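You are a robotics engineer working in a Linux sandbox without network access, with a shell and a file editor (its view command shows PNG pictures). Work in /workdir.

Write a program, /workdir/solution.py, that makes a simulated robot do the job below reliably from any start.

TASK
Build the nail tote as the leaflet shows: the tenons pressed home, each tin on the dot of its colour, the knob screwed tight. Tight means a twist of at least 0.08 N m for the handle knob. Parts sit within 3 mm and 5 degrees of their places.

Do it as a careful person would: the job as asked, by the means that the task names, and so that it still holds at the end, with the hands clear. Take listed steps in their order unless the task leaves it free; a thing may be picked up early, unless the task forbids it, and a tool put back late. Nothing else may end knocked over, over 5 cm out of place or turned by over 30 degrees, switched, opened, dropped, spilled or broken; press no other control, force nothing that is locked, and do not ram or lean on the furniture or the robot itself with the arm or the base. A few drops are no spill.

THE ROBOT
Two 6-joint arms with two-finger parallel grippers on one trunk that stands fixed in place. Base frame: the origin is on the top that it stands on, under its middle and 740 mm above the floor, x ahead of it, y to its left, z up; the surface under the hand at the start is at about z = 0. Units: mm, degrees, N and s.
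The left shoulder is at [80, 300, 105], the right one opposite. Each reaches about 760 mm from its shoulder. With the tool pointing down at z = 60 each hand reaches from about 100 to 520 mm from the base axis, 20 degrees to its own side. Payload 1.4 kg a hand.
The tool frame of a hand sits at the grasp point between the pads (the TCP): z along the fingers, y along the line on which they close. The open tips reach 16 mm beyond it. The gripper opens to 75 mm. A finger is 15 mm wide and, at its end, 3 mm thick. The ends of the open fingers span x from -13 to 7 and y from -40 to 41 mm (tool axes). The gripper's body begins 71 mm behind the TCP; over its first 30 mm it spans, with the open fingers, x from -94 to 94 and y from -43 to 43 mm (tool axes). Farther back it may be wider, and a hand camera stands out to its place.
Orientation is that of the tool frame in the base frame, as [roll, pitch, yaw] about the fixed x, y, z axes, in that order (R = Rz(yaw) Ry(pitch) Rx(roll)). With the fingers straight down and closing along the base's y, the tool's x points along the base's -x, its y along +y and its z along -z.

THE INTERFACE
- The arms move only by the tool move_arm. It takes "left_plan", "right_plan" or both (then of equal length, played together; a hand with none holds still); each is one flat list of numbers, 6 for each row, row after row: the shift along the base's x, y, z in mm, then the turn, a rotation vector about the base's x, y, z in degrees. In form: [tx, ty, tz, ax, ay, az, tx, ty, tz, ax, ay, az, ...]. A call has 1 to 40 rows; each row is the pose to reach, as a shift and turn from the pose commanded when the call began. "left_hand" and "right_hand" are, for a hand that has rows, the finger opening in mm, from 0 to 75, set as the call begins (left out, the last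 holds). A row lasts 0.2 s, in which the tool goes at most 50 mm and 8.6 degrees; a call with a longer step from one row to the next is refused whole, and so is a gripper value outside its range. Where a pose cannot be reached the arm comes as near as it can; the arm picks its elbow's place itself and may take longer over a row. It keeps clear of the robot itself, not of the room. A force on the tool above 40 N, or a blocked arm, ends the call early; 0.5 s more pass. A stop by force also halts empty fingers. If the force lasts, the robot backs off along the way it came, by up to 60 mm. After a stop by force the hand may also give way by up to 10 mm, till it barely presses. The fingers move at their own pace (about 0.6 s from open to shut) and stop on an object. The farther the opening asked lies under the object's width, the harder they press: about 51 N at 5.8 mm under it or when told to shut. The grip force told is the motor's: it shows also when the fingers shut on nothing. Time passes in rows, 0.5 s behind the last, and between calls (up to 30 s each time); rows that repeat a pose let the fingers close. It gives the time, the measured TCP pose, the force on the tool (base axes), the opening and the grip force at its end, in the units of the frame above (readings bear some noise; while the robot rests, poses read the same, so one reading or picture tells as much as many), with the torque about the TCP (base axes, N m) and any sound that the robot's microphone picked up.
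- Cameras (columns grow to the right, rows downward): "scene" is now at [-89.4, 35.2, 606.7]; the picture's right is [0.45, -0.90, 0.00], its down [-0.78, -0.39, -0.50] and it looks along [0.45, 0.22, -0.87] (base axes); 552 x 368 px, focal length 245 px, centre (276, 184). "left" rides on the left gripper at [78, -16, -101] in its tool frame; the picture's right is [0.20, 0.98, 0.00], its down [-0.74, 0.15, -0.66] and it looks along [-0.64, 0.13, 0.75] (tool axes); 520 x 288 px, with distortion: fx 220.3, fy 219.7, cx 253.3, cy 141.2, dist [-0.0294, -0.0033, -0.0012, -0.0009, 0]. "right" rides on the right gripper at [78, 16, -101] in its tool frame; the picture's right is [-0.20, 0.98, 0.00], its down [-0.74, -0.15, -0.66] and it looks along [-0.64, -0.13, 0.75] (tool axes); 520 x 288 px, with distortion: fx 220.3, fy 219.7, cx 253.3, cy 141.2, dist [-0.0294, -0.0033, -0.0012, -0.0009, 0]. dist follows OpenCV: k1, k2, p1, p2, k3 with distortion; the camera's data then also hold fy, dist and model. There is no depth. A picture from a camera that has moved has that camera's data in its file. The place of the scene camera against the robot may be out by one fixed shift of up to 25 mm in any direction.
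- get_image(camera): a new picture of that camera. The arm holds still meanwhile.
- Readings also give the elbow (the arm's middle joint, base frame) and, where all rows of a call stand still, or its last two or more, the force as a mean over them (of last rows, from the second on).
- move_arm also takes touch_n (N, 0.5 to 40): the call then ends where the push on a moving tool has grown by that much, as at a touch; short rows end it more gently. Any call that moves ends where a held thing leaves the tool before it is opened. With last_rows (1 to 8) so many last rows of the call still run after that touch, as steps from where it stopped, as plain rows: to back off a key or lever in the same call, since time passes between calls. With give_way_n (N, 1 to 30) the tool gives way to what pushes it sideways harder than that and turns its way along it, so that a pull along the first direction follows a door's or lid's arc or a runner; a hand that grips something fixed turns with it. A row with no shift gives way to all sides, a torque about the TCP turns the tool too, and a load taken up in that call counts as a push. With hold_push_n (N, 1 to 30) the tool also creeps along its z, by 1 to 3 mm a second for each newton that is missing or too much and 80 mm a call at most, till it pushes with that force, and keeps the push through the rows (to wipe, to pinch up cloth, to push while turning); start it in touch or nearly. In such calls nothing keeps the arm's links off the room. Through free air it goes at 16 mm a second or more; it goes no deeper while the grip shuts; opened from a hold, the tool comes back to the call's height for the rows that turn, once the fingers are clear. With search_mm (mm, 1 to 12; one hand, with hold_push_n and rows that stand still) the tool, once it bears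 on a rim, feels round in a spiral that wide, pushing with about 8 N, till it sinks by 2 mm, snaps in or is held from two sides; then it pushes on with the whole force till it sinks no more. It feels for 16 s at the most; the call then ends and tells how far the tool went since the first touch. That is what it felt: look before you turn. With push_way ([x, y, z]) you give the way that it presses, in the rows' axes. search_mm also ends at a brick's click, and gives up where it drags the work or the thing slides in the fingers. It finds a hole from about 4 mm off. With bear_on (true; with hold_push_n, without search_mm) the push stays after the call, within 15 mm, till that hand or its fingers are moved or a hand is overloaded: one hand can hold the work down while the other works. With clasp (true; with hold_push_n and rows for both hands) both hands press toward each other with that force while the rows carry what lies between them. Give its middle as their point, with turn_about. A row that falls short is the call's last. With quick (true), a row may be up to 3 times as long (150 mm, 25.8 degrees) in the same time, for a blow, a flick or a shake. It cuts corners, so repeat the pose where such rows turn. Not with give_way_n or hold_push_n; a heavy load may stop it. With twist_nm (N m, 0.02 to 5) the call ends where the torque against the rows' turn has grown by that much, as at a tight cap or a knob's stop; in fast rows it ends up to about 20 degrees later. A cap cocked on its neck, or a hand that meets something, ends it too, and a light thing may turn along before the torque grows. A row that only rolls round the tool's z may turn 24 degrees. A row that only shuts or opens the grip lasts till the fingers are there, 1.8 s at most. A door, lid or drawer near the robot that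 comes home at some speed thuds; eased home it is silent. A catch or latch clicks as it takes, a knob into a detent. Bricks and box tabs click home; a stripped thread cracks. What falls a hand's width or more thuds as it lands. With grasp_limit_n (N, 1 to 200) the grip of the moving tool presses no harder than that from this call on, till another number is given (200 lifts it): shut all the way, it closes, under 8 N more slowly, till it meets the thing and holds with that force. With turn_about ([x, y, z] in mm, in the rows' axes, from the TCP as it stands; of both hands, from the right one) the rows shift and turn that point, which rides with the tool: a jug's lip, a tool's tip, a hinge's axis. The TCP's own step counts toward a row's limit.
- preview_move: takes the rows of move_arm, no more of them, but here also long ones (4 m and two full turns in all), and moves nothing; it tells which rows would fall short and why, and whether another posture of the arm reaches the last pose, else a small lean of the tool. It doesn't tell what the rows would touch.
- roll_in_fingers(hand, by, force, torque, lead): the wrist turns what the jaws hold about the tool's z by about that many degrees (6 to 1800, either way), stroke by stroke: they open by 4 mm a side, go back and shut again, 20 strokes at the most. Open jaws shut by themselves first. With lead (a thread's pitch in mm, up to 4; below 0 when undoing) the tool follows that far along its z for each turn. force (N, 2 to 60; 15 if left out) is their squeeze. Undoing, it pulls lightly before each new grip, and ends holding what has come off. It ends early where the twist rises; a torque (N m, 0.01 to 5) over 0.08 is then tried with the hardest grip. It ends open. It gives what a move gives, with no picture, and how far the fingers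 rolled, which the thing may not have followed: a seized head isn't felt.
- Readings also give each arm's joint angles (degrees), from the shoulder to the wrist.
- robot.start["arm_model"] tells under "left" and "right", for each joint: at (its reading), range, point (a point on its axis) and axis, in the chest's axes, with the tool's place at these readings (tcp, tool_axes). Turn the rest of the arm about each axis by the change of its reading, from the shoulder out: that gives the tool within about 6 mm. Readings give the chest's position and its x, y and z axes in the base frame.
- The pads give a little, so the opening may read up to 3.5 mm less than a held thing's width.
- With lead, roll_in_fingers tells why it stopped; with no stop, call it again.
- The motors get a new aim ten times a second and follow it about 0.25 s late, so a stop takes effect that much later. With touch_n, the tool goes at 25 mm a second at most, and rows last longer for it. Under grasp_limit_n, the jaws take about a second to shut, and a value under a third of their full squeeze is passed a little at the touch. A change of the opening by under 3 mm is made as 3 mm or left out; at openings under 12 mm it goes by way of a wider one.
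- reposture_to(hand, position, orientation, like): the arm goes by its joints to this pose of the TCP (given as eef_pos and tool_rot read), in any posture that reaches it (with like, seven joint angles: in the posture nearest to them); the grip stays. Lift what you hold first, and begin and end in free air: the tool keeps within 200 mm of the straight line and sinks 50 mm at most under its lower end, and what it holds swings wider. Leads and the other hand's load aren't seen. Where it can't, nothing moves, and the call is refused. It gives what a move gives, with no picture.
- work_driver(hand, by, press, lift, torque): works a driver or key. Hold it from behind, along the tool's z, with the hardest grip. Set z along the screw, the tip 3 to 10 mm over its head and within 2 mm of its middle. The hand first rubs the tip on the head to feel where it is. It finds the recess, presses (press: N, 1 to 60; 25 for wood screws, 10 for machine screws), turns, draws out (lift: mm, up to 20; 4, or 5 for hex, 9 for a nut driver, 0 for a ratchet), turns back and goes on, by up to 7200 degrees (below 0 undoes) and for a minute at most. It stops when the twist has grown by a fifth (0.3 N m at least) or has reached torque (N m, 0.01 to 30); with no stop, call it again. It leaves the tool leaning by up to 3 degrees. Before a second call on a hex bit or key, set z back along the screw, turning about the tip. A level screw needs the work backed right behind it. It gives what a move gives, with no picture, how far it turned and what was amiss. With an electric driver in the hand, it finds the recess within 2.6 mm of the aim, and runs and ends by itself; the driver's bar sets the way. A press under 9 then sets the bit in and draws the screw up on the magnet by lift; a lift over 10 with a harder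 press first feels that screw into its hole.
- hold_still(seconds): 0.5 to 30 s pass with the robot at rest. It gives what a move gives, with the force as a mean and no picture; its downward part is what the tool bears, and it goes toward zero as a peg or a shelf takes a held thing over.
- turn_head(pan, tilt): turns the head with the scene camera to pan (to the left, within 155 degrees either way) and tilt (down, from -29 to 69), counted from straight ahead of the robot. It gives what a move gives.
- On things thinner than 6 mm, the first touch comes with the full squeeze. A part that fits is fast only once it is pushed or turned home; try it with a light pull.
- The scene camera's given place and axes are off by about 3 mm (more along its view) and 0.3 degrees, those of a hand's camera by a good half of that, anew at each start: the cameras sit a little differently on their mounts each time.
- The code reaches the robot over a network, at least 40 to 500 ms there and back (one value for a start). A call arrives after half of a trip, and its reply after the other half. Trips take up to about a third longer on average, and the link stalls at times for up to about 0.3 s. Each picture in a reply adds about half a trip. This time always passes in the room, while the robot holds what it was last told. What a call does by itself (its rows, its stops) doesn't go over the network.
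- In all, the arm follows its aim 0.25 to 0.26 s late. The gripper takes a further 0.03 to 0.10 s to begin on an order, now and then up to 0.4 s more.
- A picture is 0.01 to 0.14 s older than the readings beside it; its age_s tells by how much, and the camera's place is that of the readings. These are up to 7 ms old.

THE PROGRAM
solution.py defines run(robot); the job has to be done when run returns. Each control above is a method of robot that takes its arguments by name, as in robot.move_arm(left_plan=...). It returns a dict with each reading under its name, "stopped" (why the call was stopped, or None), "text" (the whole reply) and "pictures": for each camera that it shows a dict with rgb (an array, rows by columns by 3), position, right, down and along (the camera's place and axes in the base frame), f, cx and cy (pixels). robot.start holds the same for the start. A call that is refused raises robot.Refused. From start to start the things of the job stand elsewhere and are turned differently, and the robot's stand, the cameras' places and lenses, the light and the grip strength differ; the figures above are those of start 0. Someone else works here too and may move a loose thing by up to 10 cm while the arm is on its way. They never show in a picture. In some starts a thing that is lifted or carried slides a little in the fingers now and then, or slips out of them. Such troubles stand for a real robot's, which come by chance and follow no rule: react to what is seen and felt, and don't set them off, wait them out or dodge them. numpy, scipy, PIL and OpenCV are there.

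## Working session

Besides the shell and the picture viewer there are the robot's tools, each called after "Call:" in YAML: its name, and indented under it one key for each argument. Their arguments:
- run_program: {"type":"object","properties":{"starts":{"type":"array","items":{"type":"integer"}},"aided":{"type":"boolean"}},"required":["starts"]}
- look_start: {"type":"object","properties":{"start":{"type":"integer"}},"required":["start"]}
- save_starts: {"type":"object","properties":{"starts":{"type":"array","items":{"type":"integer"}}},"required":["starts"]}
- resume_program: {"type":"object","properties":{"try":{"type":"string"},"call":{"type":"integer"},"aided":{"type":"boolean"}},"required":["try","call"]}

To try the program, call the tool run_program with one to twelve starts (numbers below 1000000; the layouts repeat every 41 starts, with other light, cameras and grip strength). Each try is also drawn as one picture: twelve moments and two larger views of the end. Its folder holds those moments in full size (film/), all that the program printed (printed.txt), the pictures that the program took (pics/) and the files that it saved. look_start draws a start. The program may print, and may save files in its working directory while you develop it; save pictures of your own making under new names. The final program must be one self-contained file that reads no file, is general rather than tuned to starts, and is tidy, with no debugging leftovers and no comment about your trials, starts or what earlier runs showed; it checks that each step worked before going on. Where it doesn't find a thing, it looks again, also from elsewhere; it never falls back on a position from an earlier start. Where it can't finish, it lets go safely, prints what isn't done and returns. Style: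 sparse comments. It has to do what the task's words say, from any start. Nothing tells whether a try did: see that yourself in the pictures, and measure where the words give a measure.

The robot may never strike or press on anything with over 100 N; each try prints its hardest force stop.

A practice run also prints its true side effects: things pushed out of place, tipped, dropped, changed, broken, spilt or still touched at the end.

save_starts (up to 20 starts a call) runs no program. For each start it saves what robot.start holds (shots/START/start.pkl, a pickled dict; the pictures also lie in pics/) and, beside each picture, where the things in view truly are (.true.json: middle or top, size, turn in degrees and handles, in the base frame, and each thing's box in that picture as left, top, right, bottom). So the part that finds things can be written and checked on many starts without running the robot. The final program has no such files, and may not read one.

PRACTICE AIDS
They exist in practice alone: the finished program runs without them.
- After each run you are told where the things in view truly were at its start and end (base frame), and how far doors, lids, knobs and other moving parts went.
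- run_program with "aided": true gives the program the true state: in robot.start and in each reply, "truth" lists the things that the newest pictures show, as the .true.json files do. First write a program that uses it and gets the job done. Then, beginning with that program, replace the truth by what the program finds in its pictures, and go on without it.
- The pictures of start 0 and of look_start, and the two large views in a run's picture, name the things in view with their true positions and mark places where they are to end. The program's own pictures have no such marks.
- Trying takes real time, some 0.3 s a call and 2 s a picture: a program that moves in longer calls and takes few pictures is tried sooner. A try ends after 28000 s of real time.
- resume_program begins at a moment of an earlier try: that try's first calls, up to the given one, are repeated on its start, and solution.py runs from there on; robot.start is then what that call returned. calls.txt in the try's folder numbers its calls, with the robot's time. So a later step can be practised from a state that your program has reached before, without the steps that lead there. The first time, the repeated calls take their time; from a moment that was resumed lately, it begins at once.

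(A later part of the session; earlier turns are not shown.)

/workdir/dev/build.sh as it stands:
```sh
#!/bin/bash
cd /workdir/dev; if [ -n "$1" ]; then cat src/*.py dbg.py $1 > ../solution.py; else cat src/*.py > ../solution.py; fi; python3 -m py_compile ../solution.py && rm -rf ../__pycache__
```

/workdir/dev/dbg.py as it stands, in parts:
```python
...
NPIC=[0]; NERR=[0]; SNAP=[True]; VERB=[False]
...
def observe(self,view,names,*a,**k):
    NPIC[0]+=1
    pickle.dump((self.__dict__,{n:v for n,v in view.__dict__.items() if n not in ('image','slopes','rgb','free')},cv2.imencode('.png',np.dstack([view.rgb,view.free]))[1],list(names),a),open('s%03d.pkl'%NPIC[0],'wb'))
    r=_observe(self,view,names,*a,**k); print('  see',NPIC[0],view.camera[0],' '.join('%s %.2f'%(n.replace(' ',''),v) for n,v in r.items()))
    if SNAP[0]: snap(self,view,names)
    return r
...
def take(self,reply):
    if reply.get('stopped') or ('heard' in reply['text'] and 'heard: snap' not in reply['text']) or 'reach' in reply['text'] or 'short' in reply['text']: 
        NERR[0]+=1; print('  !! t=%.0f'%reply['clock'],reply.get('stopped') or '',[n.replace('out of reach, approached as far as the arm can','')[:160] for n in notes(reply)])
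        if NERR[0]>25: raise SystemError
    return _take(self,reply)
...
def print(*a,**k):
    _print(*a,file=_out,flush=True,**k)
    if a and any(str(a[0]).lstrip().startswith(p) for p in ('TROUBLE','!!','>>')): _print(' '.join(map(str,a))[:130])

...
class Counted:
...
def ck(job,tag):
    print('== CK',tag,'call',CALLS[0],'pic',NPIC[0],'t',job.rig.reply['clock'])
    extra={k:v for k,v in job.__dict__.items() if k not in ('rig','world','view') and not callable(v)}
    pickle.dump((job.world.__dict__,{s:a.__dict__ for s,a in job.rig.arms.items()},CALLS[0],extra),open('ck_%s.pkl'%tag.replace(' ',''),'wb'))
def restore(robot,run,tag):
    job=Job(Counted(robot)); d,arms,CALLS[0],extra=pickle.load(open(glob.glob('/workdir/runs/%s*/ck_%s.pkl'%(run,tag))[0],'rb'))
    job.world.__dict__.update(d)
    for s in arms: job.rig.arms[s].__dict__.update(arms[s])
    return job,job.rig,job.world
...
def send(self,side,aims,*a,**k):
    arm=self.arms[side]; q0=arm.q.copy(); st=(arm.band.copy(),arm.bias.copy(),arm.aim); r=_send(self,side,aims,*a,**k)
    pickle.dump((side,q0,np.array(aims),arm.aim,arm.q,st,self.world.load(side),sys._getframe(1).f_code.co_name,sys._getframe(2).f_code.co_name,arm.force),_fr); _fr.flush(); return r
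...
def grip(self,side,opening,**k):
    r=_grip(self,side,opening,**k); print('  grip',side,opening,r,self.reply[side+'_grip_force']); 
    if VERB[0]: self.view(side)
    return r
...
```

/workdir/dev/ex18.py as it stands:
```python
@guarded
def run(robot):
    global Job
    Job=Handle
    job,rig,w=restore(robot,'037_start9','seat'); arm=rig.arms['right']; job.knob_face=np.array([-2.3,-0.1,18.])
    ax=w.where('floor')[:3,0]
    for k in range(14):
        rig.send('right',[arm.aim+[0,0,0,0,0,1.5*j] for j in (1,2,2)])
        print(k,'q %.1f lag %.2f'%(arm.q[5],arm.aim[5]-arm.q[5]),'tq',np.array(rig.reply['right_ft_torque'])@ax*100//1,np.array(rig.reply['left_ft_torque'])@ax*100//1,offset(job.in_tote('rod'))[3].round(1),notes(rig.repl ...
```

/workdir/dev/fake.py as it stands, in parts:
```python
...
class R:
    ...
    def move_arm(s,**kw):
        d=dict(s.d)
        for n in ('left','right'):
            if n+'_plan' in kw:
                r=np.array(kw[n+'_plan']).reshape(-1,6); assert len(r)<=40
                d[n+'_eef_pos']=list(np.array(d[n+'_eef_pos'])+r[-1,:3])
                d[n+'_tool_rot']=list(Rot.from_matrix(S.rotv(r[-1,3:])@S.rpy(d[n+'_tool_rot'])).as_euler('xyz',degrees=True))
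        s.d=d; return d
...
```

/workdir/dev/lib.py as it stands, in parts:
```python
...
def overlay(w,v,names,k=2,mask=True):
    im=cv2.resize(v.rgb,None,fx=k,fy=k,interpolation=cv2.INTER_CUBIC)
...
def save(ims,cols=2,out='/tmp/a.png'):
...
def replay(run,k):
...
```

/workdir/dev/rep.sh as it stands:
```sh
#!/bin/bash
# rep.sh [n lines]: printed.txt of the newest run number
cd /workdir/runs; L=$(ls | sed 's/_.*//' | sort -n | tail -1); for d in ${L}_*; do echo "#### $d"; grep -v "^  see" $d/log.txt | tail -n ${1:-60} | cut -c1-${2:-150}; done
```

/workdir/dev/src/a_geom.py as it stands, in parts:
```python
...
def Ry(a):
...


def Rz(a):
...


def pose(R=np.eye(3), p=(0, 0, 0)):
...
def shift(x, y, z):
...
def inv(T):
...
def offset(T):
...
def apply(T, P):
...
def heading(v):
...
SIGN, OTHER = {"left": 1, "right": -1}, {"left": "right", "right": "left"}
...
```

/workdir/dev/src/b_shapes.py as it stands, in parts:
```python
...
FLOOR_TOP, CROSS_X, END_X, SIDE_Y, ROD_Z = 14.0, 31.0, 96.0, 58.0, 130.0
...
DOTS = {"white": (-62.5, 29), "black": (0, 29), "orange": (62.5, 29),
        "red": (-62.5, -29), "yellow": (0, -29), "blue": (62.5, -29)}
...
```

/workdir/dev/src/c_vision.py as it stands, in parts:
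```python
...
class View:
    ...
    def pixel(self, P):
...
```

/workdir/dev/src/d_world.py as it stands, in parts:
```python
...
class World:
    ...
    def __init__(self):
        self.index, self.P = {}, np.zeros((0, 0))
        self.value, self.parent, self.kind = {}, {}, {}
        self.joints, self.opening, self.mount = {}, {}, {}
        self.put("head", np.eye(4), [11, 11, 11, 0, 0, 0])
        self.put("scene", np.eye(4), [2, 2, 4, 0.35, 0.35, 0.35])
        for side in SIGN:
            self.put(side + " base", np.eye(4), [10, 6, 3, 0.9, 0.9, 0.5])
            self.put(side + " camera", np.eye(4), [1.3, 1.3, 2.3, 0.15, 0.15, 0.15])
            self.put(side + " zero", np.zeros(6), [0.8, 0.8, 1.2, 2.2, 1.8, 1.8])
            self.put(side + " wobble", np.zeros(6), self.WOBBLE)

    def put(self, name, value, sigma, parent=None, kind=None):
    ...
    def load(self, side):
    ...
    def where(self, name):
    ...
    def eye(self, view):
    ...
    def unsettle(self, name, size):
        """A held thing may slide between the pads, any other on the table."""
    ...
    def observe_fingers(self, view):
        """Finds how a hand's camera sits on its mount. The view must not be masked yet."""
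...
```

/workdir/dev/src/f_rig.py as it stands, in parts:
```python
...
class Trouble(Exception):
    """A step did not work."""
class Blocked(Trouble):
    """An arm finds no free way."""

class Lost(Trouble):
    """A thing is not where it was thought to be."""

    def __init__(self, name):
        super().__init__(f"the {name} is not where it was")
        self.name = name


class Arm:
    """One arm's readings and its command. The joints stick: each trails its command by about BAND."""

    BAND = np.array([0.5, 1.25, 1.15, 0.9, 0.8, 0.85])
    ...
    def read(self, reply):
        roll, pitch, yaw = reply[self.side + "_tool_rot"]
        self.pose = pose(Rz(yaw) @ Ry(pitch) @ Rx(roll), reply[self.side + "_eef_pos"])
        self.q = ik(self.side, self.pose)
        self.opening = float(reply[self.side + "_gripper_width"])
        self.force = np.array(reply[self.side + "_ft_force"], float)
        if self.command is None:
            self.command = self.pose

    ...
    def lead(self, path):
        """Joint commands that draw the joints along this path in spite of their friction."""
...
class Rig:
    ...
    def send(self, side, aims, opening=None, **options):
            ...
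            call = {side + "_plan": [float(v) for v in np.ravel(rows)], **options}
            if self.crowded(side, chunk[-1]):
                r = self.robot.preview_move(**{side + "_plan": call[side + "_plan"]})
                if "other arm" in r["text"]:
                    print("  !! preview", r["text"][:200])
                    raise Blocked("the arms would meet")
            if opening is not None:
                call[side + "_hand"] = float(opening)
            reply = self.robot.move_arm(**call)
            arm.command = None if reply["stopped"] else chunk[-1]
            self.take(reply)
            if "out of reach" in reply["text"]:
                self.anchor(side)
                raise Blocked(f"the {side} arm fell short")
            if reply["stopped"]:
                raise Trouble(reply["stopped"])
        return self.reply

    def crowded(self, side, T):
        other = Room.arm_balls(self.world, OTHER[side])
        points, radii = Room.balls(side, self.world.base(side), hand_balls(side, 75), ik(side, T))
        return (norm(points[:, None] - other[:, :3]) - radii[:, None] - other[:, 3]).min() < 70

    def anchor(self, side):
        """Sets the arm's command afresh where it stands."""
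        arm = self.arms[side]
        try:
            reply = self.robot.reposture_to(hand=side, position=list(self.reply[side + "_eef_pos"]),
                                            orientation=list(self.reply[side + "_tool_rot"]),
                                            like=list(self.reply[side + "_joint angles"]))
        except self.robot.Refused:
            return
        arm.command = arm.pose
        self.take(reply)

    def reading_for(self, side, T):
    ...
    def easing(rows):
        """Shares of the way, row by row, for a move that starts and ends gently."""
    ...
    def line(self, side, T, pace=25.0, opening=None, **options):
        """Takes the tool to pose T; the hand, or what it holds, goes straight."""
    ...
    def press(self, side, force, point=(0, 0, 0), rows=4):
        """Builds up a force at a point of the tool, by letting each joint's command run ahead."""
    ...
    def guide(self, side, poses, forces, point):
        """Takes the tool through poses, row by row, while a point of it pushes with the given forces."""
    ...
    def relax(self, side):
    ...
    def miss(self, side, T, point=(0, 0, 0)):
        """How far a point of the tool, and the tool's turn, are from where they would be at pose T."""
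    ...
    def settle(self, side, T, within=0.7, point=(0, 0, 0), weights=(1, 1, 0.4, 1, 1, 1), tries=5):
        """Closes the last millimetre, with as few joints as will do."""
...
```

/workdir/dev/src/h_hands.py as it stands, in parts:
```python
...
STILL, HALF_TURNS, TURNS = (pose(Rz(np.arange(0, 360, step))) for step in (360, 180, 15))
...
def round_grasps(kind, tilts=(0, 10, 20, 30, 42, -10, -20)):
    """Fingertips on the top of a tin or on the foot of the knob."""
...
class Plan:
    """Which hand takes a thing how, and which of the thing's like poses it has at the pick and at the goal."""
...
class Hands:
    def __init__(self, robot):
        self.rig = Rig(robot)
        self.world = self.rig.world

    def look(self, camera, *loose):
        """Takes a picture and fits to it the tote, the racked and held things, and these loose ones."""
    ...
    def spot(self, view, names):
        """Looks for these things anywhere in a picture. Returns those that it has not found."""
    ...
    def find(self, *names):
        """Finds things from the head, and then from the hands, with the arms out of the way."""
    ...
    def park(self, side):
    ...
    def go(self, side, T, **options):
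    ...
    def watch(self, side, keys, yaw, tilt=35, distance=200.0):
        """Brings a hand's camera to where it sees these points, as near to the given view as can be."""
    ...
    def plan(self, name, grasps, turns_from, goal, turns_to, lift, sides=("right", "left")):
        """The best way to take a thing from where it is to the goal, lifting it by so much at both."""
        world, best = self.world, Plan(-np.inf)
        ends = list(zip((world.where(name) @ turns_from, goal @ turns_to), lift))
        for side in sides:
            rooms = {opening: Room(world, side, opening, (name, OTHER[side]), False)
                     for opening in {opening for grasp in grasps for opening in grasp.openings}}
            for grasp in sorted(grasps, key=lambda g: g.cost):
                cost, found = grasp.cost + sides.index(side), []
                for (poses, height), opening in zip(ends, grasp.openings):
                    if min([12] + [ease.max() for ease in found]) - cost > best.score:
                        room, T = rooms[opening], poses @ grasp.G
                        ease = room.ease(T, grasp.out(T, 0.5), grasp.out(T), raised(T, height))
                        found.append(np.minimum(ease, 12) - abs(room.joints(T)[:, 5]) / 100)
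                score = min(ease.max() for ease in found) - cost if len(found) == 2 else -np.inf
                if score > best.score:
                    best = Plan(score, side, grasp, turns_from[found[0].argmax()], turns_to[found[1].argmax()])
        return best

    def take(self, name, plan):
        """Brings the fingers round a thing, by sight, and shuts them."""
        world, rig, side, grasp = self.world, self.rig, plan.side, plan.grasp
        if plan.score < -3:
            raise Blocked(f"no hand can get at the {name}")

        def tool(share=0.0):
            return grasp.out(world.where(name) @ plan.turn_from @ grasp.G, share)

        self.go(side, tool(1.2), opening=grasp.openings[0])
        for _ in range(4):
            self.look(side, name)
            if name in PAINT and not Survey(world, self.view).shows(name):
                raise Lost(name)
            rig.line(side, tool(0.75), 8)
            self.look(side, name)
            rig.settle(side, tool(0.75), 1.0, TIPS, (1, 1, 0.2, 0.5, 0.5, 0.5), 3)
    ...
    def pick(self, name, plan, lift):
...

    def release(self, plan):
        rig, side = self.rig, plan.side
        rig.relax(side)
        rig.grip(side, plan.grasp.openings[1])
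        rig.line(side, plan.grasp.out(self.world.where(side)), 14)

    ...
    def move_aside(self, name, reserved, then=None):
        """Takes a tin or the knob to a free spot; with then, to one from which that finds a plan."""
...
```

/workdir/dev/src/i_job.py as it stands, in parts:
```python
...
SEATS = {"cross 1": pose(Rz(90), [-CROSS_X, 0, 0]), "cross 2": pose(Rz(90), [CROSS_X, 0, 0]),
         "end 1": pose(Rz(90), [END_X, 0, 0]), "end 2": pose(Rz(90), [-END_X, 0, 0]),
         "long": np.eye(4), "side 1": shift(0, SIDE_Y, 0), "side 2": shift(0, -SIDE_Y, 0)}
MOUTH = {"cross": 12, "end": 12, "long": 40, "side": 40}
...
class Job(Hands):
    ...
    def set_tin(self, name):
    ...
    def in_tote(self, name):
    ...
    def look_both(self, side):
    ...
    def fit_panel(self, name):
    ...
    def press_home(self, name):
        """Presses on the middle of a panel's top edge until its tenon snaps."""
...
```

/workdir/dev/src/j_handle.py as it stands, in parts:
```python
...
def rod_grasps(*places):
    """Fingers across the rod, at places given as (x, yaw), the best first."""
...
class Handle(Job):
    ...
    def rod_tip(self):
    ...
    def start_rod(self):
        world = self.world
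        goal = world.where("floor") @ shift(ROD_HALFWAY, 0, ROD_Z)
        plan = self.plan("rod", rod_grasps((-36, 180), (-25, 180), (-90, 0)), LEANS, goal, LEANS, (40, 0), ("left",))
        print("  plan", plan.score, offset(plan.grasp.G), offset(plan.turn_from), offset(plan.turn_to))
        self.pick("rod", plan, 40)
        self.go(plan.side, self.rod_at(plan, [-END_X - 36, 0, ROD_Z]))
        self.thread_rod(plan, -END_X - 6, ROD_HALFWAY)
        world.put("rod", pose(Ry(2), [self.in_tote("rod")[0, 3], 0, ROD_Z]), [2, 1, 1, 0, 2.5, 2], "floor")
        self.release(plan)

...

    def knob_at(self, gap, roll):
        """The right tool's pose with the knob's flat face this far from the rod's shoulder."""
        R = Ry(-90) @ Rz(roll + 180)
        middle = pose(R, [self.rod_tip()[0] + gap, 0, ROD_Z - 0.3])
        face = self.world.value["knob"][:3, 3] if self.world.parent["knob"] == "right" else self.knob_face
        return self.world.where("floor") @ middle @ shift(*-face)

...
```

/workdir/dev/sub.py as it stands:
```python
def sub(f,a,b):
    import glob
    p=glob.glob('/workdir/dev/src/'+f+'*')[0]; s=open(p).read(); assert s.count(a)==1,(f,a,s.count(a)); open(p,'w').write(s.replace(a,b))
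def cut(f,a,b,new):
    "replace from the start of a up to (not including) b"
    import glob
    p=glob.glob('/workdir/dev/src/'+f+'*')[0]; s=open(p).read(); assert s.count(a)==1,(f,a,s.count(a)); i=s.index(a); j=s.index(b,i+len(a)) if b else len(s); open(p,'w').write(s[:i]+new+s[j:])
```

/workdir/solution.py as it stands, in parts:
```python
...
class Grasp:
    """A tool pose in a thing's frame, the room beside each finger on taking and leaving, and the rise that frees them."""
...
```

```bash
cd /workdir/dev
cat > /tmp/e.py <<'EOF'
from sub import *
sub('f_rig','''class Lost(Trouble):
    """A thing is not where it was thought to be."""

    def __init__(self, name):
        super().__init__(f"the {name} is not where it was")
        self.name = name
''','''class Lost(Trouble):
    """A thing is not where it was thought to be."""

    def __init__(self, name):
        super().__init__(f"the {name} is not where it was")
        self.name = name


class Dropped(Lost):
    """A thing has left the fingers."""
''')
sub('f_rig','''        self.force = np.array(reply[self.side + "_ft_force"], float)
''','''        self.force, self.torque = (np.array(reply[f"{self.side}_ft_{k}"], float) for k in ("force", "torque"))
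''')
cut('f_rig','''            reply = self.robot.move_arm(**call)''','''    def crowded''','''            reply = self.take(self.robot.move_arm(**call))
            arm.command, stop, load = chunk[-1], reply["stopped"], self.world.load(side)
            if stop or "out of reach" in reply["text"]:
                self.anchor(side)
            if load and arm.opening < 2.5:
                raise Dropped(load)
            if "out of reach" in reply["text"]:
                raise Blocked(f"the {side} arm fell short")
            if stop and "torque grew" not in stop:
                raise Trouble(stop)
        return reply

''')
sub('f_rig','''        arm = self.arms[side]
        try:
            reply = self.robot.reposture_to(hand=side, position=list(self.reply[side + "_eef_pos"]),
                                            orientation=list(self.reply[side + "_tool_rot"]),
                                            like=list(self.reply[side + "_joint angles"]))
        except self.robot.Refused:
            return
        arm.command = arm.pose
        self.take(reply)
''','''        self.arms[side].command = self.arms[side].pose
        with contextlib.suppress(self.robot.Refused):
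            self.take(self.robot.reposture_to(hand=side, position=list(self.reply[side + "_eef_pos"]),
                                              orientation=list(self.reply[side + "_tool_rot"]),
                                              like=list(self.reply[side + "_joint angles"])))
''')
cut('j_handle','''    def knob_at(self''',None,'''    def knob_at(self, gap, roll, face):
        """The right tool's pose that puts a point of it, the knob's flat face, this far from the rod's shoulder."""
        middle = pose(Ry(-90) @ Rz(roll + 180), [self.rod_tip()[0] + gap, 0, ROD_Z - 0.3])
        return self.world.where("floor") @ middle @ shift(*-face)

    def knob_gap(self):
        return self.in_tote("knob")[0, 3] - self.rod_tip()[0]

    def plan_knob(self):
        here = self.world.where("knob")
        return self.plan("knob", round_grasps("knob", (0,)), TURNS, here, TURNS, (60, 60), ("right",))

    def hold_rod(self):
        """The left hand keeps the rod from turning."""
        world = self.world
        grasps = rod_grasps((-62, 0), (-48, 180))
        self.take("rod", self.plan("rod", grasps, LEANS[2:5], world.where("rod"), STILL, (0, 0), ("left",)))

    def start_knob(self):
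        """Sets the knob on the stud and turns it until a light pull no longer parts the two."""
        world, rig = self.world, self.rig
        if self.plan_knob().score < 0:
            self.move_aside("knob", world.where("floor"), self.plan_knob)
        self.pick("knob", self.plan_knob(), 60)
        self.look("right")
        self.go("right", self.knob_at(35, ROLL_FROM, world.value["knob"][:3, 3]))
        self.look("right")
        self.hold_rod()
        axis = world.where("floor")[:3, 0]
        for _ in range(6):
            rig.press("left", 2.5 * axis)
            self.look_both("left")
            for gap in (22, 13):
                rig.line("right", self.knob_at(gap, ROLL_FROM, world.value["knob"][:3, 3]), 6 if gap < 20 else 20)
                self.look_both("right")
                face = world.value["knob"][:3, 3]
                rig.settle("right", self.knob_at(gap, ROLL_FROM, face), 0.7, face, (1, 0.25, 1, 0.4, 0.05, 0.4), 4)
            rig.guide("right", [self.knob_at(gap, ROLL_FROM, face) for gap in (12, 11, 10, 9, 9)],
                      np.outer((0, 0, -1, -2, -2), axis), face)
            a = self.knob_gap()
            rolls = np.arange(ROLL_FROM, ROLL_TO, 5) + 5
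            rig.guide("right", [self.knob_at(9, roll, face) for roll in rolls], [-2 * axis] * len(rolls), face)
            gap, hold = self.knob_gap(), world.where("left")
            rig.line("left", shift(*-6 * axis) @ hold, 3)
            caught = self.knob_gap() < gap + 3.5
            print("  knob", face, a, gap, self.knob_gap(), rig.miss("left", hold)[:3])
            if not caught:
                rig.line("right", self.knob_at(22, ROLL_TO, face), 6)
            rig.line("left", hold, 3)
            if caught:
                return
        raise Trouble("the knob does not catch its thread")

    def tighten_knob(self):
        """Screws the knob on, stroke by stroke, until both hands have felt the twist twice."""
        world, rig, arm = self.world, self.rig, self.rig.arms["right"]
        face, axis, tight = self.plans["right"].face, world.where("floor")[:3, 0], 0
        world.put("knob", pose(Ry(90), [END_X + 10, 0, ROD_Z]), [0.3, 0.3, 2, 0, 0, 0], "floor")

        def stroke(start, end, opening, **options):
            path = [rig.reading_for("right", self.knob_at(0, start + (end - start) * t, face)) for t in rig.easing(15)]
            return rig.send("right", [arm.aim] * 3 + arm.lead(path), opening, **options)

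        for k in range(40):
            stroke(heading((inv(self.knob_at(0, 0, face)) @ world.where("right"))[:, 0]), ROLL_FROM, 44)
            world.unsettle("floor", 0.5)
            self.look_both("right")
            rig.settle("right", self.knob_at(0, ROLL_FROM, face), 1.2, face, (1, 0.5, 1, 0.4, 0.05, 0.4), 2)
            stopped = stroke(ROLL_FROM, ROLL_TO, 0, twist_nm=0.2)["stopped"]
            if arm.opening < 20:
                raise Dropped("knob")
            twist = (arm.torque - rig.arms["left"].torque) @ axis / 2
            print("  stroke", k, round(twist, 2), bool(stopped), arm.opening)
            tight = tight + 1 if stopped or twist > 0.13 else 0
            if tight == 2:
                break
        rig.relax("right")
        rig.grip("right", 44)
        rig.line("right", world.where("right") @ shift(0, 0, -40), 14)
        world.put("rod", shift(0, 0, ROD_Z - 0.4), [1, 0.3, 0.2, 0, 0.1, 0.1], "floor")
        self.release("left")
        if tight < 2:
            raise Trouble("the knob does not get tight")
''')
sub('j_handle','''LEANS = ''','''ROLL_FROM, ROLL_TO = -15, 105
LEANS = ''')
sub('j_handle','''face, axis, tight = self.plans["right"].face, world''','''face, axis, tight = inv(self.plans["right"].grasp.G)[:3, 3], world''')
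import re,glob
for f in ('h_hands','i_job','j_handle'):
    p=glob.glob('/workdir/dev/src/'+f+'*')[0]; s=open(p).read(); s=s.replace('self.release(plan)','self.release(plan.side)'); open(p,'w').write(s)
sub('h_hands','''    def release(self, plan):
        rig, side = self.rig, plan.side
''','''    def release(self, side):
        rig, plan = self.rig, self.plans[side]
''')
sub('h_hands','''        self.world = self.rig.world
''','''        self.world, self.plans = self.rig.world, {}
''')
sub('h_hands','''        if plan.score < -3:
            raise Blocked(f"no hand can get at the {name}")
''','''        if plan.score < -3:
            raise Blocked(f"no hand can get at the {name}")
        if world.parent[name] == side:
            return
        self.plans[side] = plan
''')
sub('h_hands','''        world, best = self.world, Plan(-np.inf)
''','''        world, best = self.world, Plan(-np.inf)
        if world.parent[name] in SIGN:
            return self.plans[world.parent[name]]
''')
sub('d_world','''[10, 6, 3, 0.9, 0.9, 0.5]''','''[14, 8, 3, 0.9, 0.9, 0.5]''')
sub('d_world','''[0.8, 0.8, 1.2, 2.2, 1.8, 1.8]''','''[0.8, 0.8, 1.2, 2.8, 1.8, 1.8]''')
open('/workdir/dev/src/k_run.py','w').write('''# ---------------------------------------------------------------- the whole job

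class Build(Handle):
    def get_bearings(self):
        """Finds everything, and from several views of it the errors of both arms."""
        world, rig, pictures = self.world, self.rig, self.rig.robot.start["pictures"]
        for side in SIGN:
            world.observe_fingers(rig.view(side, pictures[side], False))
            rig.anchor(side)
        self.spot(rig.view("scene", pictures["scene"]), ["floor", "racks", *DOTS, "knob"])
        self.find("floor", "racks", *DOTS, "knob")
        self.look_round()

    def look_round(self):
        for side, views in VIEWS.items():
            matched = 0
            for view in views:
                self.watch(side, [self.world.where("floor")[:3, 3]], *view)
                matched += self.look(side, *self.world.kind).get("floor", 0) > 0.45
                if matched == 2:
                    break
            self.park(side)

    def recover(self, trouble):
        world, rig = self.world, self.rig
        if isinstance(trouble, Dropped):
            side = world.parent[trouble.name]
            print(">> DROP", trouble.name, offset(world.where(trouble.name)))
            world.put(trouble.name, shift(0, 0, -500), np.zeros(6))
            rig.grip(side, 40)
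            for s in SIGN:
                self.park(s)
            self.rig.view("scene")
            if trouble.name != "floor" and trouble.name not in DOTS:
                raise SystemError
        if isinstance(trouble, Lost) and trouble.name in ("floor", "knob", *DOTS):
            return self.find(trouble.name)
        for side in SIGN:
            if not world.load(side):
                self.park(side)
        self.look("scene")

    def steps(self):
        yield "floor", self.set_floor
        for name in SEATS:
            yield name, lambda: self.fit_panel(name)
            if MOUTH[self.world.kind[name]] < 20:
                yield name + " pressed", lambda: self.press_home(name)
        for name in DOTS:
            yield name, lambda: self.set_tin(name)
        yield "rod", self.start_rod
        yield "rod 2", self.finish_rod
        yield "knob", self.start_knob
        yield "tight", self.tighten_knob

    def attempt(self, step):
        for _ in range(4):
            try:
                return step()
            except Trouble as trouble:
                print("  TROUBLE", str(trouble)[:70], NPIC[0])
                self.recover(trouble)
        raise Trouble("gave up")


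VIEWS = {"left": ((-40, 10, 230), (0, 30, 200), (-20, 20, 280), (-60, 30, 200), (10, 10, 240)),
         "right": ((75, 35, 260), (45, 20, 220), (60, 25, 300), (30, 35, 220), (80, 20, 230))}
''')
open('/workdir/dev/ex19.py','w').write('''@guarded
def run(robot):
    job=Build(Counted(robot)); w=job.world
    job.get_bearings()
    for n in ('head','left base','right base'): print('cal',n,offset(w.value[n]))
    for n in ('left zero','right zero'): print('cal',n,w.value[n])
    for tag,step in job.steps():
        ck(job,tag); job.attempt(step)
    job.park('left'); job.park('right'); ck(job,'done'); print('>> done')
''')
EOF
python3 /tmp/e.py; sed -i 's/job=Job(Counted(robot)); d,arms,CALLS\[0\],extra=/job=Build(Counted(robot)); d,arms,CALLS[0],extra=/; s/    job.world.__dict__.update(d)/    job.world.__dict__.update(d); job.plans=extra.get("plans",{})/' dbg.py; grep -n "extra" dbg.py; cat fake.py | head -40
```

```text
58:            print(traceback.format_exc()); _print('CRASH',repr(e)[:100],[ (t.name,t.lineno) for t in traceback.extract_tb(e.__traceback__)][-4:])
70:    extra={k:v for k,v in job.__dict__.items() if k not in ('rig','world','view') and not callable(v)}
71:    pickle.dump((job.world.__dict__,{s:a.__dict__ for s,a in job.rig.arms.items()},CALLS[0],extra),open('ck_%s.pkl'%tag.replace(' ',''),'wb'))
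73:    job=Build(Counted(robot)); d,arms,CALLS[0],extra=pickle.load(open(glob.glob('/workdir/runs/%s*/ck_%s.pkl'%(run,tag))[0],'rb'))
74:    job.world.__dict__.update(d); job.plans=extra.get("plans",{})
import sys,pickle,numpy as np
sys.path.insert(0,'/workdir')
import solution as S
from scipy.spatial.transform import Rotation as Rot
class R:
    def __init__(s,n): s.start=pickle.load(open(f'/workdir/shots/{n}/start.pkl','rb')); s.start['truth']=[]; s.d=dict(s.start)
    def move_arm(s,**kw):
        d=dict(s.d)
        for n in ('left','right'):
            if n+'_plan' in kw:
                r=np.array(kw[n+'_plan']).reshape(-1,6); assert len(r)<=40
                d[n+'_eef_pos']=list(np.array(d[n+'_eef_pos'])+r[-1,:3])
                d[n+'_tool_rot']=list(Rot.from_matrix(S.rotv(r[-1,3:])@S.rpy(d[n+'_tool_rot'])).as_euler('xyz',degrees=True))
        s.d=d; return d
    def __getattr__(s,k): return lambda *a,**kw: s.d
S.run(R(int(sys.argv[1])))Traceback (most recent call last):
  File "/tmp/e.py", line 1, in <module>
    from sub import *
ModuleNotFoundError: No module named 'sub'
```

```bash
cd /workdir/dev; export PYTHONPATH=/workdir/dev; python3 /tmp/e.py && python3 - <<'EOF'
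s=open('dbg.py').read()
s=s.replace("""    extra={k:v for k,v in job.__dict__.items() if k not in ('rig','world','view') and not callable(v)}
""","""    extra={k:v for k,v in job.__dict__.items() if k not in ('rig','world','view','plans') and not callable(v)}
    extra['plans']={s:dict(p.__dict__,grasp=p.grasp.__dict__) for s,p in job.plans.items()}
""")
s=s.replace("""job.plans=extra.get("plans",{})""","""job.__dict__.update({k:v for k,v in extra.items() if k!='plans'})
    for s,p in extra.get('plans',{}).items():
        g=Grasp.__new__(Grasp); g.__dict__.update(p['grasp']); job.plans[s]=Plan(0); job.plans[s].__dict__.update(p,grasp=g)""")
open('dbg.py','w').write(s)
EOF
./build.sh ex19.py; python3 -m pyflakes ../solution.py 2>/dev/null | head
```

```text
(no output)
```

Call:
run_program:
  starts: [0,1,2,3]

```text
start 0: the program ran to its end; ended at 1671 s after 1149 calls; force stops 0; side effects: nt rod is still touched; nt knob is still touched; picture: runs/039_start0/film.png
truly, at the start (base frame, mm): tote floor middle [210.0, 120.0, 7.0], turned -90.0 degrees; long divider middle [335.0, 90.0, 24.0], turned -90.0 degrees; tote side middle [375.0, 90.0, 24.0], turned -90.0 degrees; tote side middle [415.0, 90.0, 24.0], turned -90.0 degrees; red nail tin middle [83.0, 18.0, 29.0], turned 103.0 degrees; yellow nail tin middle [91.0, 168.0, 29.0], turned -138.0 degrees; blue nail tin middle [350.0, -83.0, 29.0], turned 155.0 degrees; white nail tin middle [211.0, -56.0, 29.0], turned 26.0 degrees; black nail tin middle [86.0, -154.0, 29.0], turned -18.0 degrees; orange nail tin middle [215.0, -147.0, 29.0], turned 33.0 degrees; handle rod middle [359.0, 340.0, 22.0], turned 0.0 degrees; cross divider middle [210.0, 297.0, 30.0], turned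 -90.0 degrees; cross divider middle [210.0, 339.0, 30.0], turned -90.0 degrees; tote end middle [210.0, 381.0, 87.0], turned -90.0 degrees; tote end middle [210.0, 423.0, 87.0], turned -90.0 degrees; handle knob middle [209.0, -220.0, 11.0], turned -140.0 degrees
truly, at the end (base frame, mm): tote floor middle [225.0, 73.0, 7.0], turned -91.0 degrees; long divider middle [225.0, 73.0, 34.0], turned -91.0 degrees; tote side middle [283.0, 72.0, 34.0], turned -91.0 degrees; tote side middle [167.0, 75.0, 34.0], turned -91.0 degrees; red nail tin middle [198.0, 136.0, 43.0], turned -63.0 degrees; yellow nail tin middle [195.0, 75.0, 43.0], turned -78.0 degrees; blue nail tin middle [194.0, 11.0, 43.0], turned -56.0 degrees; white nail tin middle [254.0, 135.0, 43.0], turned 85.0 degrees; black nail tin middle [255.0, 73.0, 43.0], turned -19.0 degrees; orange nail tin middle [251.0, 12.0, 43.0], turned -88.0 degrees; handle rod middle [225.0, 74.0, 144.0], turned 177.0 degrees; cross divider middle [226.0, 104.0, 28.0], turned -91.0 degrees; cross divider middle [224.0, 42.0, 28.0], turned -91.0 degrees; tote end middle [223.0, -23.0, 85.0], turned -91.0 degrees; tote end middle [227.0, 169.0, 85.0], turned -91.0 degrees; handle knob middle [220.0, -58.0, 140.0], turned 179.0 degrees
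  TROUBLE the knob does not catch its thread 195
  TROUBLE the knob does not catch its thread 234
  TROUBLE the knob does not catch its thread 273
  TROUBLE the knob does not catch its thread 312
CRASH Trouble('gave up') [('run', 1906), ('run', 1948), ('attempt', 1846)]

start 1: the program ran to its end; ended at 551 s after 435 calls; force stops 0; side effects: none; picture: runs/039_start1/film.png
truly, at the start (base frame, mm): tote floor middle [322.0, 139.0, 7.0], turned -94.0 degrees; long divider middle [435.0, 90.0, 24.0], turned -90.0 degrees; tote side middle [475.0, 90.0, 24.0], turned -90.0 degrees; tote side middle [515.0, 90.0, 24.0], turned -90.0 degrees; red nail tin middle [455.0, -103.0, 29.0], turned -8.0 degrees; yellow nail tin middle [385.0, -62.0, 29.0], turned -77.0 degrees; blue nail tin middle [452.0, -193.0, 29.0], turned 137.0 degrees; white nail tin middle [230.0, -38.0, 29.0], turned -170.0 degrees; black nail tin middle [89.0, 41.0, 29.0], turned -95.0 degrees; orange nail tin middle [301.0, -96.0, 29.0], turned -174.0 degrees; handle rod middle [459.0, 340.0, 22.0], turned 0.0 degrees; cross divider middle [310.0, 297.0, 30.0], turned -90.0 degrees; cross divider middle [310.0, 339.0, 30.0], turned -90.0 degrees; tote end middle [310.0, 381.0, 87.0], turned -90.0 degrees; tote end middle [310.0, 423.0, 87.0], turned -90.0 degrees; handle knob middle [123.0, 161.0, 11.0], turned 96.0 degrees
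truly, at the end (base frame, mm): tote floor middle [269.0, 84.0, 7.0], turned -91.0 degrees; long divider middle [268.0, 84.0, 34.0], turned -91.0 degrees; tote side middle [327.0, 84.0, 34.0], turned -91.0 degrees; tote side middle [211.0, 85.0, 34.0], turned -91.0 degrees; red nail tin middle [455.0, -103.0, 29.0], turned -8.0 degrees; yellow nail tin middle [385.0, -62.0, 29.0], turned -77.0 degrees; blue nail tin middle [452.0, -193.0, 29.0], turned 137.0 degrees; white nail tin middle [217.0, -166.0, 29.0], turned 174.0 degrees; black nail tin middle [89.0, 41.0, 29.0], turned -95.0 degrees; orange nail tin middle [301.0, -96.0, 29.0], turned -174.0 degrees; handle rod middle [459.0, 340.0, 22.0], turned 0.0 degrees; cross divider middle [269.0, 115.0, 28.0], turned -91.0 degrees; cross divider middle [268.0, 53.0, 28.0], turned -91.0 degrees; tote end middle [268.0, -12.0, 85.0], turned -91.0 degrees; tote end middle [270.0, 180.0, 85.0], turned -90.0 degrees; handle knob middle [123.0, 161.0, 11.0], turned 96.0 degrees
  !! t=506  ["right hand : row 7 (row 7: the arm would meet the robot's body; short by 15.0 mm and 3.0 degrees)"]
  !! t=514  ["right hand : row 1 (row 1: the arm would meet the robot's body; short by 22.0 mm and 4.0 degrees)"]
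  TROUBLE the right arm fell short 96
  !! t=523  ["right hand : row 15 (row 15: the arm would meet the robot's body; short by 16.0 mm and 4.0 degrees)"]
  !! t=525  ["right hand : row 1 (row 1: the arm would meet the robot's body; short by 21.0 mm and 5.0 degrees)"]
  TROUBLE the right arm fell short 97
  !! t=534  ["right hand : row 15 (row 15: the arm would meet the robot's body; short by 18.0 mm and 4.0 degrees)"]
  !! t=536  ["right hand : row 1 (row 1: the arm would meet the robot's body; short by 20.0 mm and 5.0 degrees)"]
  TROUBLE the right arm fell short 98
  !! t=544  ["right hand : row 15 (row 15: the arm would meet the robot's body; short by 16.0 mm and 4.0 degrees)"]
  !! t=546  ["right hand : row 1 (row 1: the arm would meet the robot's body; short by 19.0 mm and 5.0 degrees)"]
  TROUBLE the right arm fell short 99
CRASH Trouble('gave up') [('run', 1906), ('run', 1948), ('attempt', 1846)]

start 2: the program ran to its end; ended at 113 s after 63 calls; force stops 0; side effects: none; picture: runs/039_start2/film.png
truly, at the start (base frame, mm): tote floor middle [207.0, 190.0, 7.0], turned -88.0 degrees; long divider middle [335.0, 140.0, 24.0], turned -90.0 degrees; tote side middle [375.0, 140.0, 24.0], turned -90.0 degrees; tote side middle [415.0, 140.0, 24.0], turned -90.0 degrees; red nail tin middle [87.0, 1.0, 29.0], turned -127.0 degrees; yellow nail tin middle [280.0, 9.0, 29.0], turned 114.0 degrees; blue nail tin middle [196.0, -186.0, 29.0], turned -138.0 degrees; white nail tin middle [200.0, -28.0, 29.0], turned 61.0 degrees; black nail tin middle [398.0, -127.0, 29.0], turned -50.0 degrees; orange nail tin middle [320.0, -151.0, 29.0], turned -135.0 degrees; handle rod middle [359.0, 390.0, 22.0], turned 0.0 degrees; cross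 divider middle [210.0, 347.0, 30.0], turned -90.0 degrees; cross divider middle [210.0, 389.0, 30.0], turned -90.0 degrees; tote end middle [210.0, 431.0, 87.0], turned -90.0 degrees; tote end middle [210.0, 473.0, 87.0], turned -90.0 degrees; handle knob middle [206.0, 34.0, 11.0], turned -82.0 degrees
truly, at the end (base frame, mm): tote floor middle [207.0, 190.0, 7.0], turned -88.0 degrees; long divider middle [335.0, 140.0, 24.0], turned -90.0 degrees; tote side middle [375.0, 140.0, 24.0], turned -90.0 degrees; tote side middle [415.0, 140.0, 24.0], turned -90.0 degrees; red nail tin middle [87.0, 1.0, 29.0], turned -127.0 degrees; yellow nail tin middle [144.0, -250.0, 29.0], turned 128.0 degrees; blue nail tin middle [196.0, -186.0, 29.0], turned -138.0 degrees; white nail tin middle [263.0, -229.0, 29.0], turned 16.0 degrees; black nail tin middle [398.0, -127.0, 29.0], turned -50.0 degrees; orange nail tin middle [320.0, -151.0, 29.0], turned -135.0 degrees; handle rod middle [359.0, 390.0, 22.0], turned 0.0 degrees; cross divider middle [210.0, 347.0, 30.0], turned -90.0 degrees; cross divider middle [210.0, 389.0, 30.0], turned -90.0 degrees; tote end middle [210.0, 431.0, 87.0], turned -90.0 degrees; tote end middle [210.0, 473.0, 87.0], turned -90.0 degrees; handle knob middle [206.0, 34.0, 11.0], turned -82.0 degrees
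  TROUBLE there is no way to move the knob 30
  TROUBLE there is no way to move the knob 31
  TROUBLE there is no way to move the knob 32
  TROUBLE there is no way to move the knob 33
CRASH Trouble('gave up') [('run', 1906), ('run', 1948), ('attempt', 1846)]

start 3: the program ran to its end; ended at 1061 s after 779 calls; force stops 0; side effects: nt rod is still touched; picture: runs/039_start3/film.png
truly, at the start (base frame, mm): tote floor middle [260.0, 70.0, 7.0], turned -90.0 degrees; long divider middle [385.0, 40.0, 24.0], turned -90.0 degrees; tote side middle [425.0, 40.0, 24.0], turned -90.0 degrees; tote side middle [465.0, 40.0, 24.0], turned -90.0 degrees; red nail tin middle [400.0, -234.0, 29.0], turned 117.0 degrees; yellow nail tin middle [264.0, -120.0, 29.0], turned 79.0 degrees; blue nail tin middle [329.0, -109.0, 29.0], turned -79.0 degrees; white nail tin middle [126.0, -45.0, 29.0], turned -54.0 degrees; black nail tin middle [329.0, -195.0, 29.0], turned 174.0 degrees; orange nail tin middle [171.0, -226.0, 29.0], turned -164.0 degrees; handle rod middle [409.0, 290.0, 22.0], turned 0.0 degrees; cross divider middle [260.0, 247.0, 30.0], turned -90.0 degrees; cross divider middle [260.0, 289.0, 30.0], turned -90.0 degrees; tote end middle [260.0, 331.0, 87.0], turned -90.0 degrees; tote end middle [260.0, 373.0, 87.0], turned -90.0 degrees; handle knob middle [134.0, 156.0, 11.0], turned -103.0 degrees
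truly, at the end (base frame, mm): tote floor middle [260.0, 85.0, 7.0], turned -91.0 degrees; long divider middle [259.0, 86.0, 34.0], turned -91.0 degrees; tote side middle [318.0, 84.0, 34.0], turned -91.0 degrees; tote side middle [201.0, 86.0, 34.0], turned -91.0 degrees; red nail tin middle [232.0, 152.0, 43.0], turned 166.0 degrees; yellow nail tin middle [232.0, 86.0, 43.0], turned 78.0 degrees; blue nail tin middle [231.0, 23.0, 43.0], turned -125.0 degrees; white nail tin middle [290.0, 149.0, 43.0], turned -71.0 degrees; black nail tin middle [287.0, 85.0, 43.0], turned -157.0 degrees; orange nail tin middle [286.0, 21.0, 43.0], turned 149.0 degrees; handle rod middle [259.0, 85.0, 144.0], turned 0.0 degrees; cross divider middle [260.0, 116.0, 28.0], turned -91.0 degrees; cross divider middle [259.0, 54.0, 28.0], turned -91.0 degrees; tote end middle [258.0, -11.0, 85.0], turned -91.0 degrees; tote end middle [262.0, 181.0, 85.0], turned -91.0 degrees; nail tote leaflet middle [589.0, 55.0, 133.0], turned -91.0 degrees
  TROUBLE the red is not where it was 117
  TROUBLE the knob is not where it was 177
>> DROP knob [255.9 -30.  143.9  70.3  68.6 -70.3]
CRASH KeyError('floor') [('attempt', 1845), ('recover', 1813), ('grip', 1937), ('grip', 1058)]
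```

```bash
cd /workdir/dev; ./rep.sh 6
```

```text
#### 039_start0
    ck(job,tag); job.attempt(step)
                 ~~~~~~~~~~~^^^^^^
  File "solution.py", line 1846, in attempt
    raise Trouble("gave up")
<run_path>.Trouble: gave up

#### 039_start1
    ck(job,tag); job.attempt(step)
                 ~~~~~~~~~~~^^^^^^
  File "solution.py", line 1846, in attempt
    raise Trouble("gave up")
<run_path>.Trouble: gave up

#### 039_start2
    ck(job,tag); job.attempt(step)
                 ~~~~~~~~~~~^^^^^^
  File "solution.py", line 1846, in attempt
    raise Trouble("gave up")
<run_path>.Trouble: gave up

#### 039_start3
    r=_grip(self,side,opening,**k); print('  grip',side,opening,r,self.reply[side+'_grip_force']);
  File "solution.py", line 1058, in grip
    self.send(side, [self.arms[side].aim] * 4, opening, **options)
                     ~~~~~~~~~^^^^^^
KeyError: 'floor'
```

```bash
cd /workdir/runs; for s in 0 1 2 3; do grep ^cal 039_start$s/log.txt | cut -c5- | tr '\n' ' '; echo; done; for s in 0 3; do echo "## $s"; sed -n '/CK rod call/,$p' 039_start$s/log.txt | grep -v "^  see" | head -42 | cut -c1-150; done; python3 - <<'EOF'
import os,glob
for s in range(4):
    f=sorted(glob.glob(f'/workdir/runs/039_start{s}/*'),key=os.path.getmtime); print(s,[round(os.path.getmtime(x)%10000) for x in (f[0],f[len(f)//2],f[-1])])
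EOF
```

```text
head [-6.2  2.2  8.2 -0.  -0.   0. ] left base [-10.3  -1.8  -0.6  -0.1  -0.5   0.2] right base [-11.2  -4.8   0.1  -0.5  -0.   -0.1] left zero [-0.6 -0.1 -0.1 -2.  -0.8 -0.4] right zero [-0.2  0.2 -1.  -2.5 -0.5 -0.6] 
head [-7.9  3.8 12.2 -0.  -0.  -0. ] left base [-27.5   4.5  -1.5  -0.5  -0.7   0.1] right base [-24.    4.4   0.3  -0.2   0.1  -0.1] left zero [-0.3 -0.7 -0.1 -1.9  0.   1.9] right zero [-0.4 -0.1 -0.3 -1.  -0.3 -0. ] 
head [-3.3  1.4  5.1 -0.   0.   0. ] left base [-0.1 10.8 -0.   0.3 -0.4  0.1] right base [ 6.3  7.7  0.1 -0.5 -0.6 -0.1] left zero [-0.2  0.2  0.2  0.7  1.5  0.8] right zero [-0.3  0.2 -0.2  1.8 -1.7  0.1] 
head [-5.4  2.1  6.9  0.  -0.  -0. ] left base [-10.9  -8.4  -0.5  -0.1  -0.2   0. ] right base [-12.4  -9.2   0.3  -0.5   0.   -0.2] left zero [-0.1  0.1 -0.7 -2.4  0.  -1.1] right zero [-0.5 -0.1 -0.9 -1.3  0.7 -0.6] 
## 0
== CK rod call 548 pic 125 t 753.8
  plan 10.886747749002549 [-34.5  -0.    6.  180.   -0.    0. ] [ 0.  0.  0. 12.  0.  0.] [ 0.  0.  0. 12.  0.  0.]
  pick rod left [  1.8   1.5 -21.4] [-0.1 -2.   0.4] [ 0.6 -2.6  0.8]
  grip left 0 14.9 51.1
  wriggle [ 0.4 -0.6  1.6] [ 5.8 -1.5  0.2] [ 5.8 -1.5  0.2]
  rod [-86.3  -0.6 129.3  12.    1.   -0.5]
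  grip left 32 31.7 0.1
== CK rod 2 call 596 pic 139 t 809.4
  plan 11.741987749302433 [ 28.5   0.    6.    0.  180.    0. ] [ 0.  0.  0. 36.  0.  0.] [ 0.  0.  0. 36.  0.  0.]
  pick rod left [  7.7  -0.  -18.2] [-1.8 -1.4 -0.7] [-3.6 -3.1 -2. ]
  grip left 0 14.5 50.8
  wriggle [-3.3 -0.3 -0. ] [ 7.8 -1.   1.5] [ 7.8 -1.   1.5]
  rod [ -0.1  -1.8 130.9  36.    0.5  -0.3]
  grip left 32 31.7 0.0
== CK knob call 638 pic 153 t 865.0
  shows knob 18 0.77
  pick knob right [ -0.3  -0.7 -22.6] [-1.3  0.7  1.5] [-3.8  2.4  0.3]
  grip right 0 26.1 50.7
  pick rod left [  4.5  -1.1 -20.3] [-0.6 -0.6  0.5] [-0.6 -0.6  0.5]
  grip left 0 14.9 51.0
  knob [ 0.5  0.1 17.9] 7.725074711969995 10.126554649373603 14.428461624841148 [-1.8 -4.2 -0.4]
  knob [ 0.6  0.1 17.9] 7.660709569528009 9.980828028883167 15.301109177339399 [-1.1 -5.3  0.1]
  knob [ 0.6  0.1 18. ] 8.008075084809605 8.986589879565201 14.033842894281392 [-1.1 -4.8  0.7]
  knob [ 0.6  0.1 18. ] 7.860048956978318 9.946059741430304 15.484538928299685 [-1.7 -5.5  0.1]
  knob [ 0.6  0.1 18.1] 8.019831542676656 9.571552798429153 14.75179415285838 [-1.9 -5.2  0.4]
  knob [ 0.5  0.1 18.1] 7.083653768637319 9.865178201175766 14.609529010615972 [-1.3 -5.1 -0.4]
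  TROUBLE the knob does not catch its thread 195
  knob [ 0.5  0.1 18.1] 7.7933818759053395 9.698636417212327 15.092053861610395 [-1.5 -5.4  0.2]
  knob [ 0.5  0.1 18.2] 8.148977083500569 9.438117480611098 15.172276317658785 [-1.1 -5.8  0.7]
  knob [ 0.5  0.1 18.2] 7.843196767077487 9.727943718498409 14.990833781428108 [-1.1 -5.1  0.2]
  knob [ 0.5  0.1 18.2] 7.974445921482527 10.032025487489292 16.782278340144387 [-1.4 -6.9  0.6]
  knob [ 0.5  0.  18.3] 7.289641859333017 10.003984757190054 16.71502926057802 [-1.  -6.7  0.5]
  knob [ 0.5  0.  18.3] 6.499866550576741 9.949357905732967 16.370530729524575 [-1.  -6.5  0. ]
  TROUBLE the knob does not catch its thread 234
  knob [ 0.4  0.  18.3] 7.692664813723525 10.035496647093467 16.231196916487477 [-1.4 -6.  -0.1]
  knob [ 0.4  0.  18.3] 7.774904824976204 9.75017075083612 14.946437557009986 [-1.3 -5.1  0.8]
  knob [ 0.4  0.  18.3] 7.697539256461155 9.508000144476838 15.259796083609743 [-1.6 -5.9  0.4]
  knob [ 0.4  0.  18.3] 7.690809451049589 9.365503501993842 14.922977412129669 [-1.4 -5.5  0.2]
  knob [ 0.4  0.  18.3] 7.303662373307148 10.151117268126114 14.718393847929875 [-1.8 -4.9  0.6]
  knob [ 0.4  0.  18.4] 7.375416542725574 9.400144907845018 13.50600663098838 [-1.9 -4.7  0. ]
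  TROUBLE the knob does not catch its thread 273
  knob [ 0.4  0.  18.4] 7.530763986659096 9.471789980825463 15.687358727339827 [-1.9 -6.4 -0. ]
## 3
== CK rod call 633 pic 135 t 844.2
  plan 10.962147069642935 [-34.5  -0.    6.  180.   -0.    0. ] [ 0.  0.  0. 12.  0.  0.] [ 0.  0.  0. 12.  0.  0.]
  pick rod left [  1.4   1.7 -21.6] [ 0.3 -2.8 -0.7] [ 1.  -1.7  1.8]
  grip left 0 14.7 60.2
  wriggle [-0.6 -1.6  1.3] [ 7.6 -1.8  2.2] [ 7.6 -1.8  2.2]
  rod [-84.6  -1.4 130.1  11.5   0.6  -0.1]
  grip left 32 31.7 0.1
== CK rod 2 call 681 pic 149 t 908.4
  plan 11.635502062711504 [ 28.5   0.    6.    0.  180.    0. ] [ 0.  0.  0. 36.  0.  0.] [ 0.  0.  0. 36.  0.  0.]
  pick rod left [  8.3   0.9 -19.1] [-0.4 -0.7 -0. ] [-0.4 -0.7 -0. ]
  grip left 0 14.7 60.5
  wriggle [-4.1  0.2 -0.1] [ 1.8 -0.2 -1. ] [ 7.6 -1.2  2. ] [ 7.6 -1.2  2. ]
  rod [ -0.4   0.1 131.4  36.    0.3  -0.3]
  grip left 32 31.5 0.0
== CK knob call 721 pic 163 t 965.9
  shows knob 18 0.68
  pick knob right [  1.8   0.7 -21.1] [ 0.3 -0.9 -4.1] [-0.5 -0.7 -0.1]
  grip right 0 26.7 60.2
  pick rod left [  2.7  -1.7 -21. ] [-0.4  3.   1.6] [0.1 4.  1.2]
  grip left 0 14.7 60.0
  knob [-1.5 -0.1 18.3] 7.8713172440172485 10.641639323547736 13.425232555364133 [-1.4 -3.8 -0.1]
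== CK tight call 775 pic 175 t 1047.4
  TROUBLE the knob is not where it was 177
>> DROP knob [255.9 -30.  143.9  70.3  68.6 -70.3]
Traceback (most recent call last):
  File "solution.py", line 1842, in attempt
    return step()
  File "solution.py", line 1771, in tighten_knob
    raise Dropped("knob")
<run_path>.Dropped: the knob is not where it was

During handling of the above exception, another exception occurred:

Traceback (most recent call last):
  File "solution.py", line 1906, in run
    try: f(robot)
         ~^^^^^^^
  File "solution.py", line 1948, in run
    ck(job,tag); job.attempt(step)
                 ~~~~~~~~~~~^^^^^^
  File "solution.py", line 1845, in attempt
    self.recover(trouble)
0 [0, 6260, 7858]
1 [0, 5815, 6053]
2 [0, 5667, 5733]
3 [0, 6024, 6485]
```

```bash
cd /workdir/runs/039_start0; sed -n '/CK knob call/,$p' log.txt | grep "^  see" | head -14 | cut -c1-170; cd /workdir/dev; python3 - <<'EOF'
from lib import *
ims=[]
for k in (156,157,164,165):
    w,v,names,a=replay('039_start0',k); w.observe(v,names,*a)
    im=overlay(w,v,names,3,False); 
    uv=v.pixel(apply(inv(w.eye(v)),w.where('knob')[:3,3])); x,y=(np.array([520,288])-uv)*3
    x0=int(np.clip(x-390,0,1560-780)); y0=int(np.clip(y-220,0,864-440)); ims.append(im[y0:y0+440,x0:x0+780])
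save(ims)
EOF
```

```text
  see 154 r floor 0.66 side2 0.73 end1 0.69 knob 0.70
  see 155 r floor 0.69 side1 0.48 side2 0.82 end1 0.62 knob 0.67
  see 156 r floor 0.69 side1 0.54 side2 0.77 end1 0.66 knob 0.82
  see 157 r end1 0.79 knob 0.47
  see 158 l floor 0.48 long 0.60 side1 0.64 side2 0.52 cross1 0.57 cross2 0.47 end1 0.65 end2 0.35 rod 0.63 black 0.51 orange 0.78 red 0.60 yellow 0.54 blue 0.50
  see 159 l floor 0.52 long 0.55 side1 0.60 side2 0.54 cross1 0.60 cross2 0.48 end1 0.65 end2 0.40 rod 0.49 black 0.37 orange 0.66 red 0.58 yellow 0.56 blue 0.57
  see 160 l floor 0.50 long 0.36 side1 0.73 side2 0.57 cross1 0.58 cross2 0.48 end1 0.66 end2 0.35 rod 0.61 red 0.47 yellow 0.51 blue 0.54
  see 161 r end1 0.93
  see 162 r end1 0.85
  see 163 l floor 0.50 long 0.34 side1 0.77 side2 0.57 cross1 0.59 cross2 0.47 end1 0.66 end2 0.33 rod 0.61 red 0.48 yellow 0.53 blue 0.54
  see 164 r end1 0.91
  see 165 l floor 0.49 long 0.35 side1 0.74 side2 0.57 cross1 0.62 cross2 0.50 end1 0.68 end2 0.35 rod 0.62 red 0.49 yellow 0.53 blue 0.57
  see 166 l floor 0.58 long 0.32 side1 0.75 side2 0.55 cross1 0.60 cross2 0.57 end1 0.62 end2 0.35 rod 0.59 red 0.51 yellow 0.52 blue 0.59
  see 167 r floor 0.68 long 0.64 side2 0.81 cross1 0.71 cross2 0.61 end1 0.55 end2 0.63 rod 0.52 white 0.62 red 0.62 yellow 0.65 blue 0.59 knob 0.73
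```

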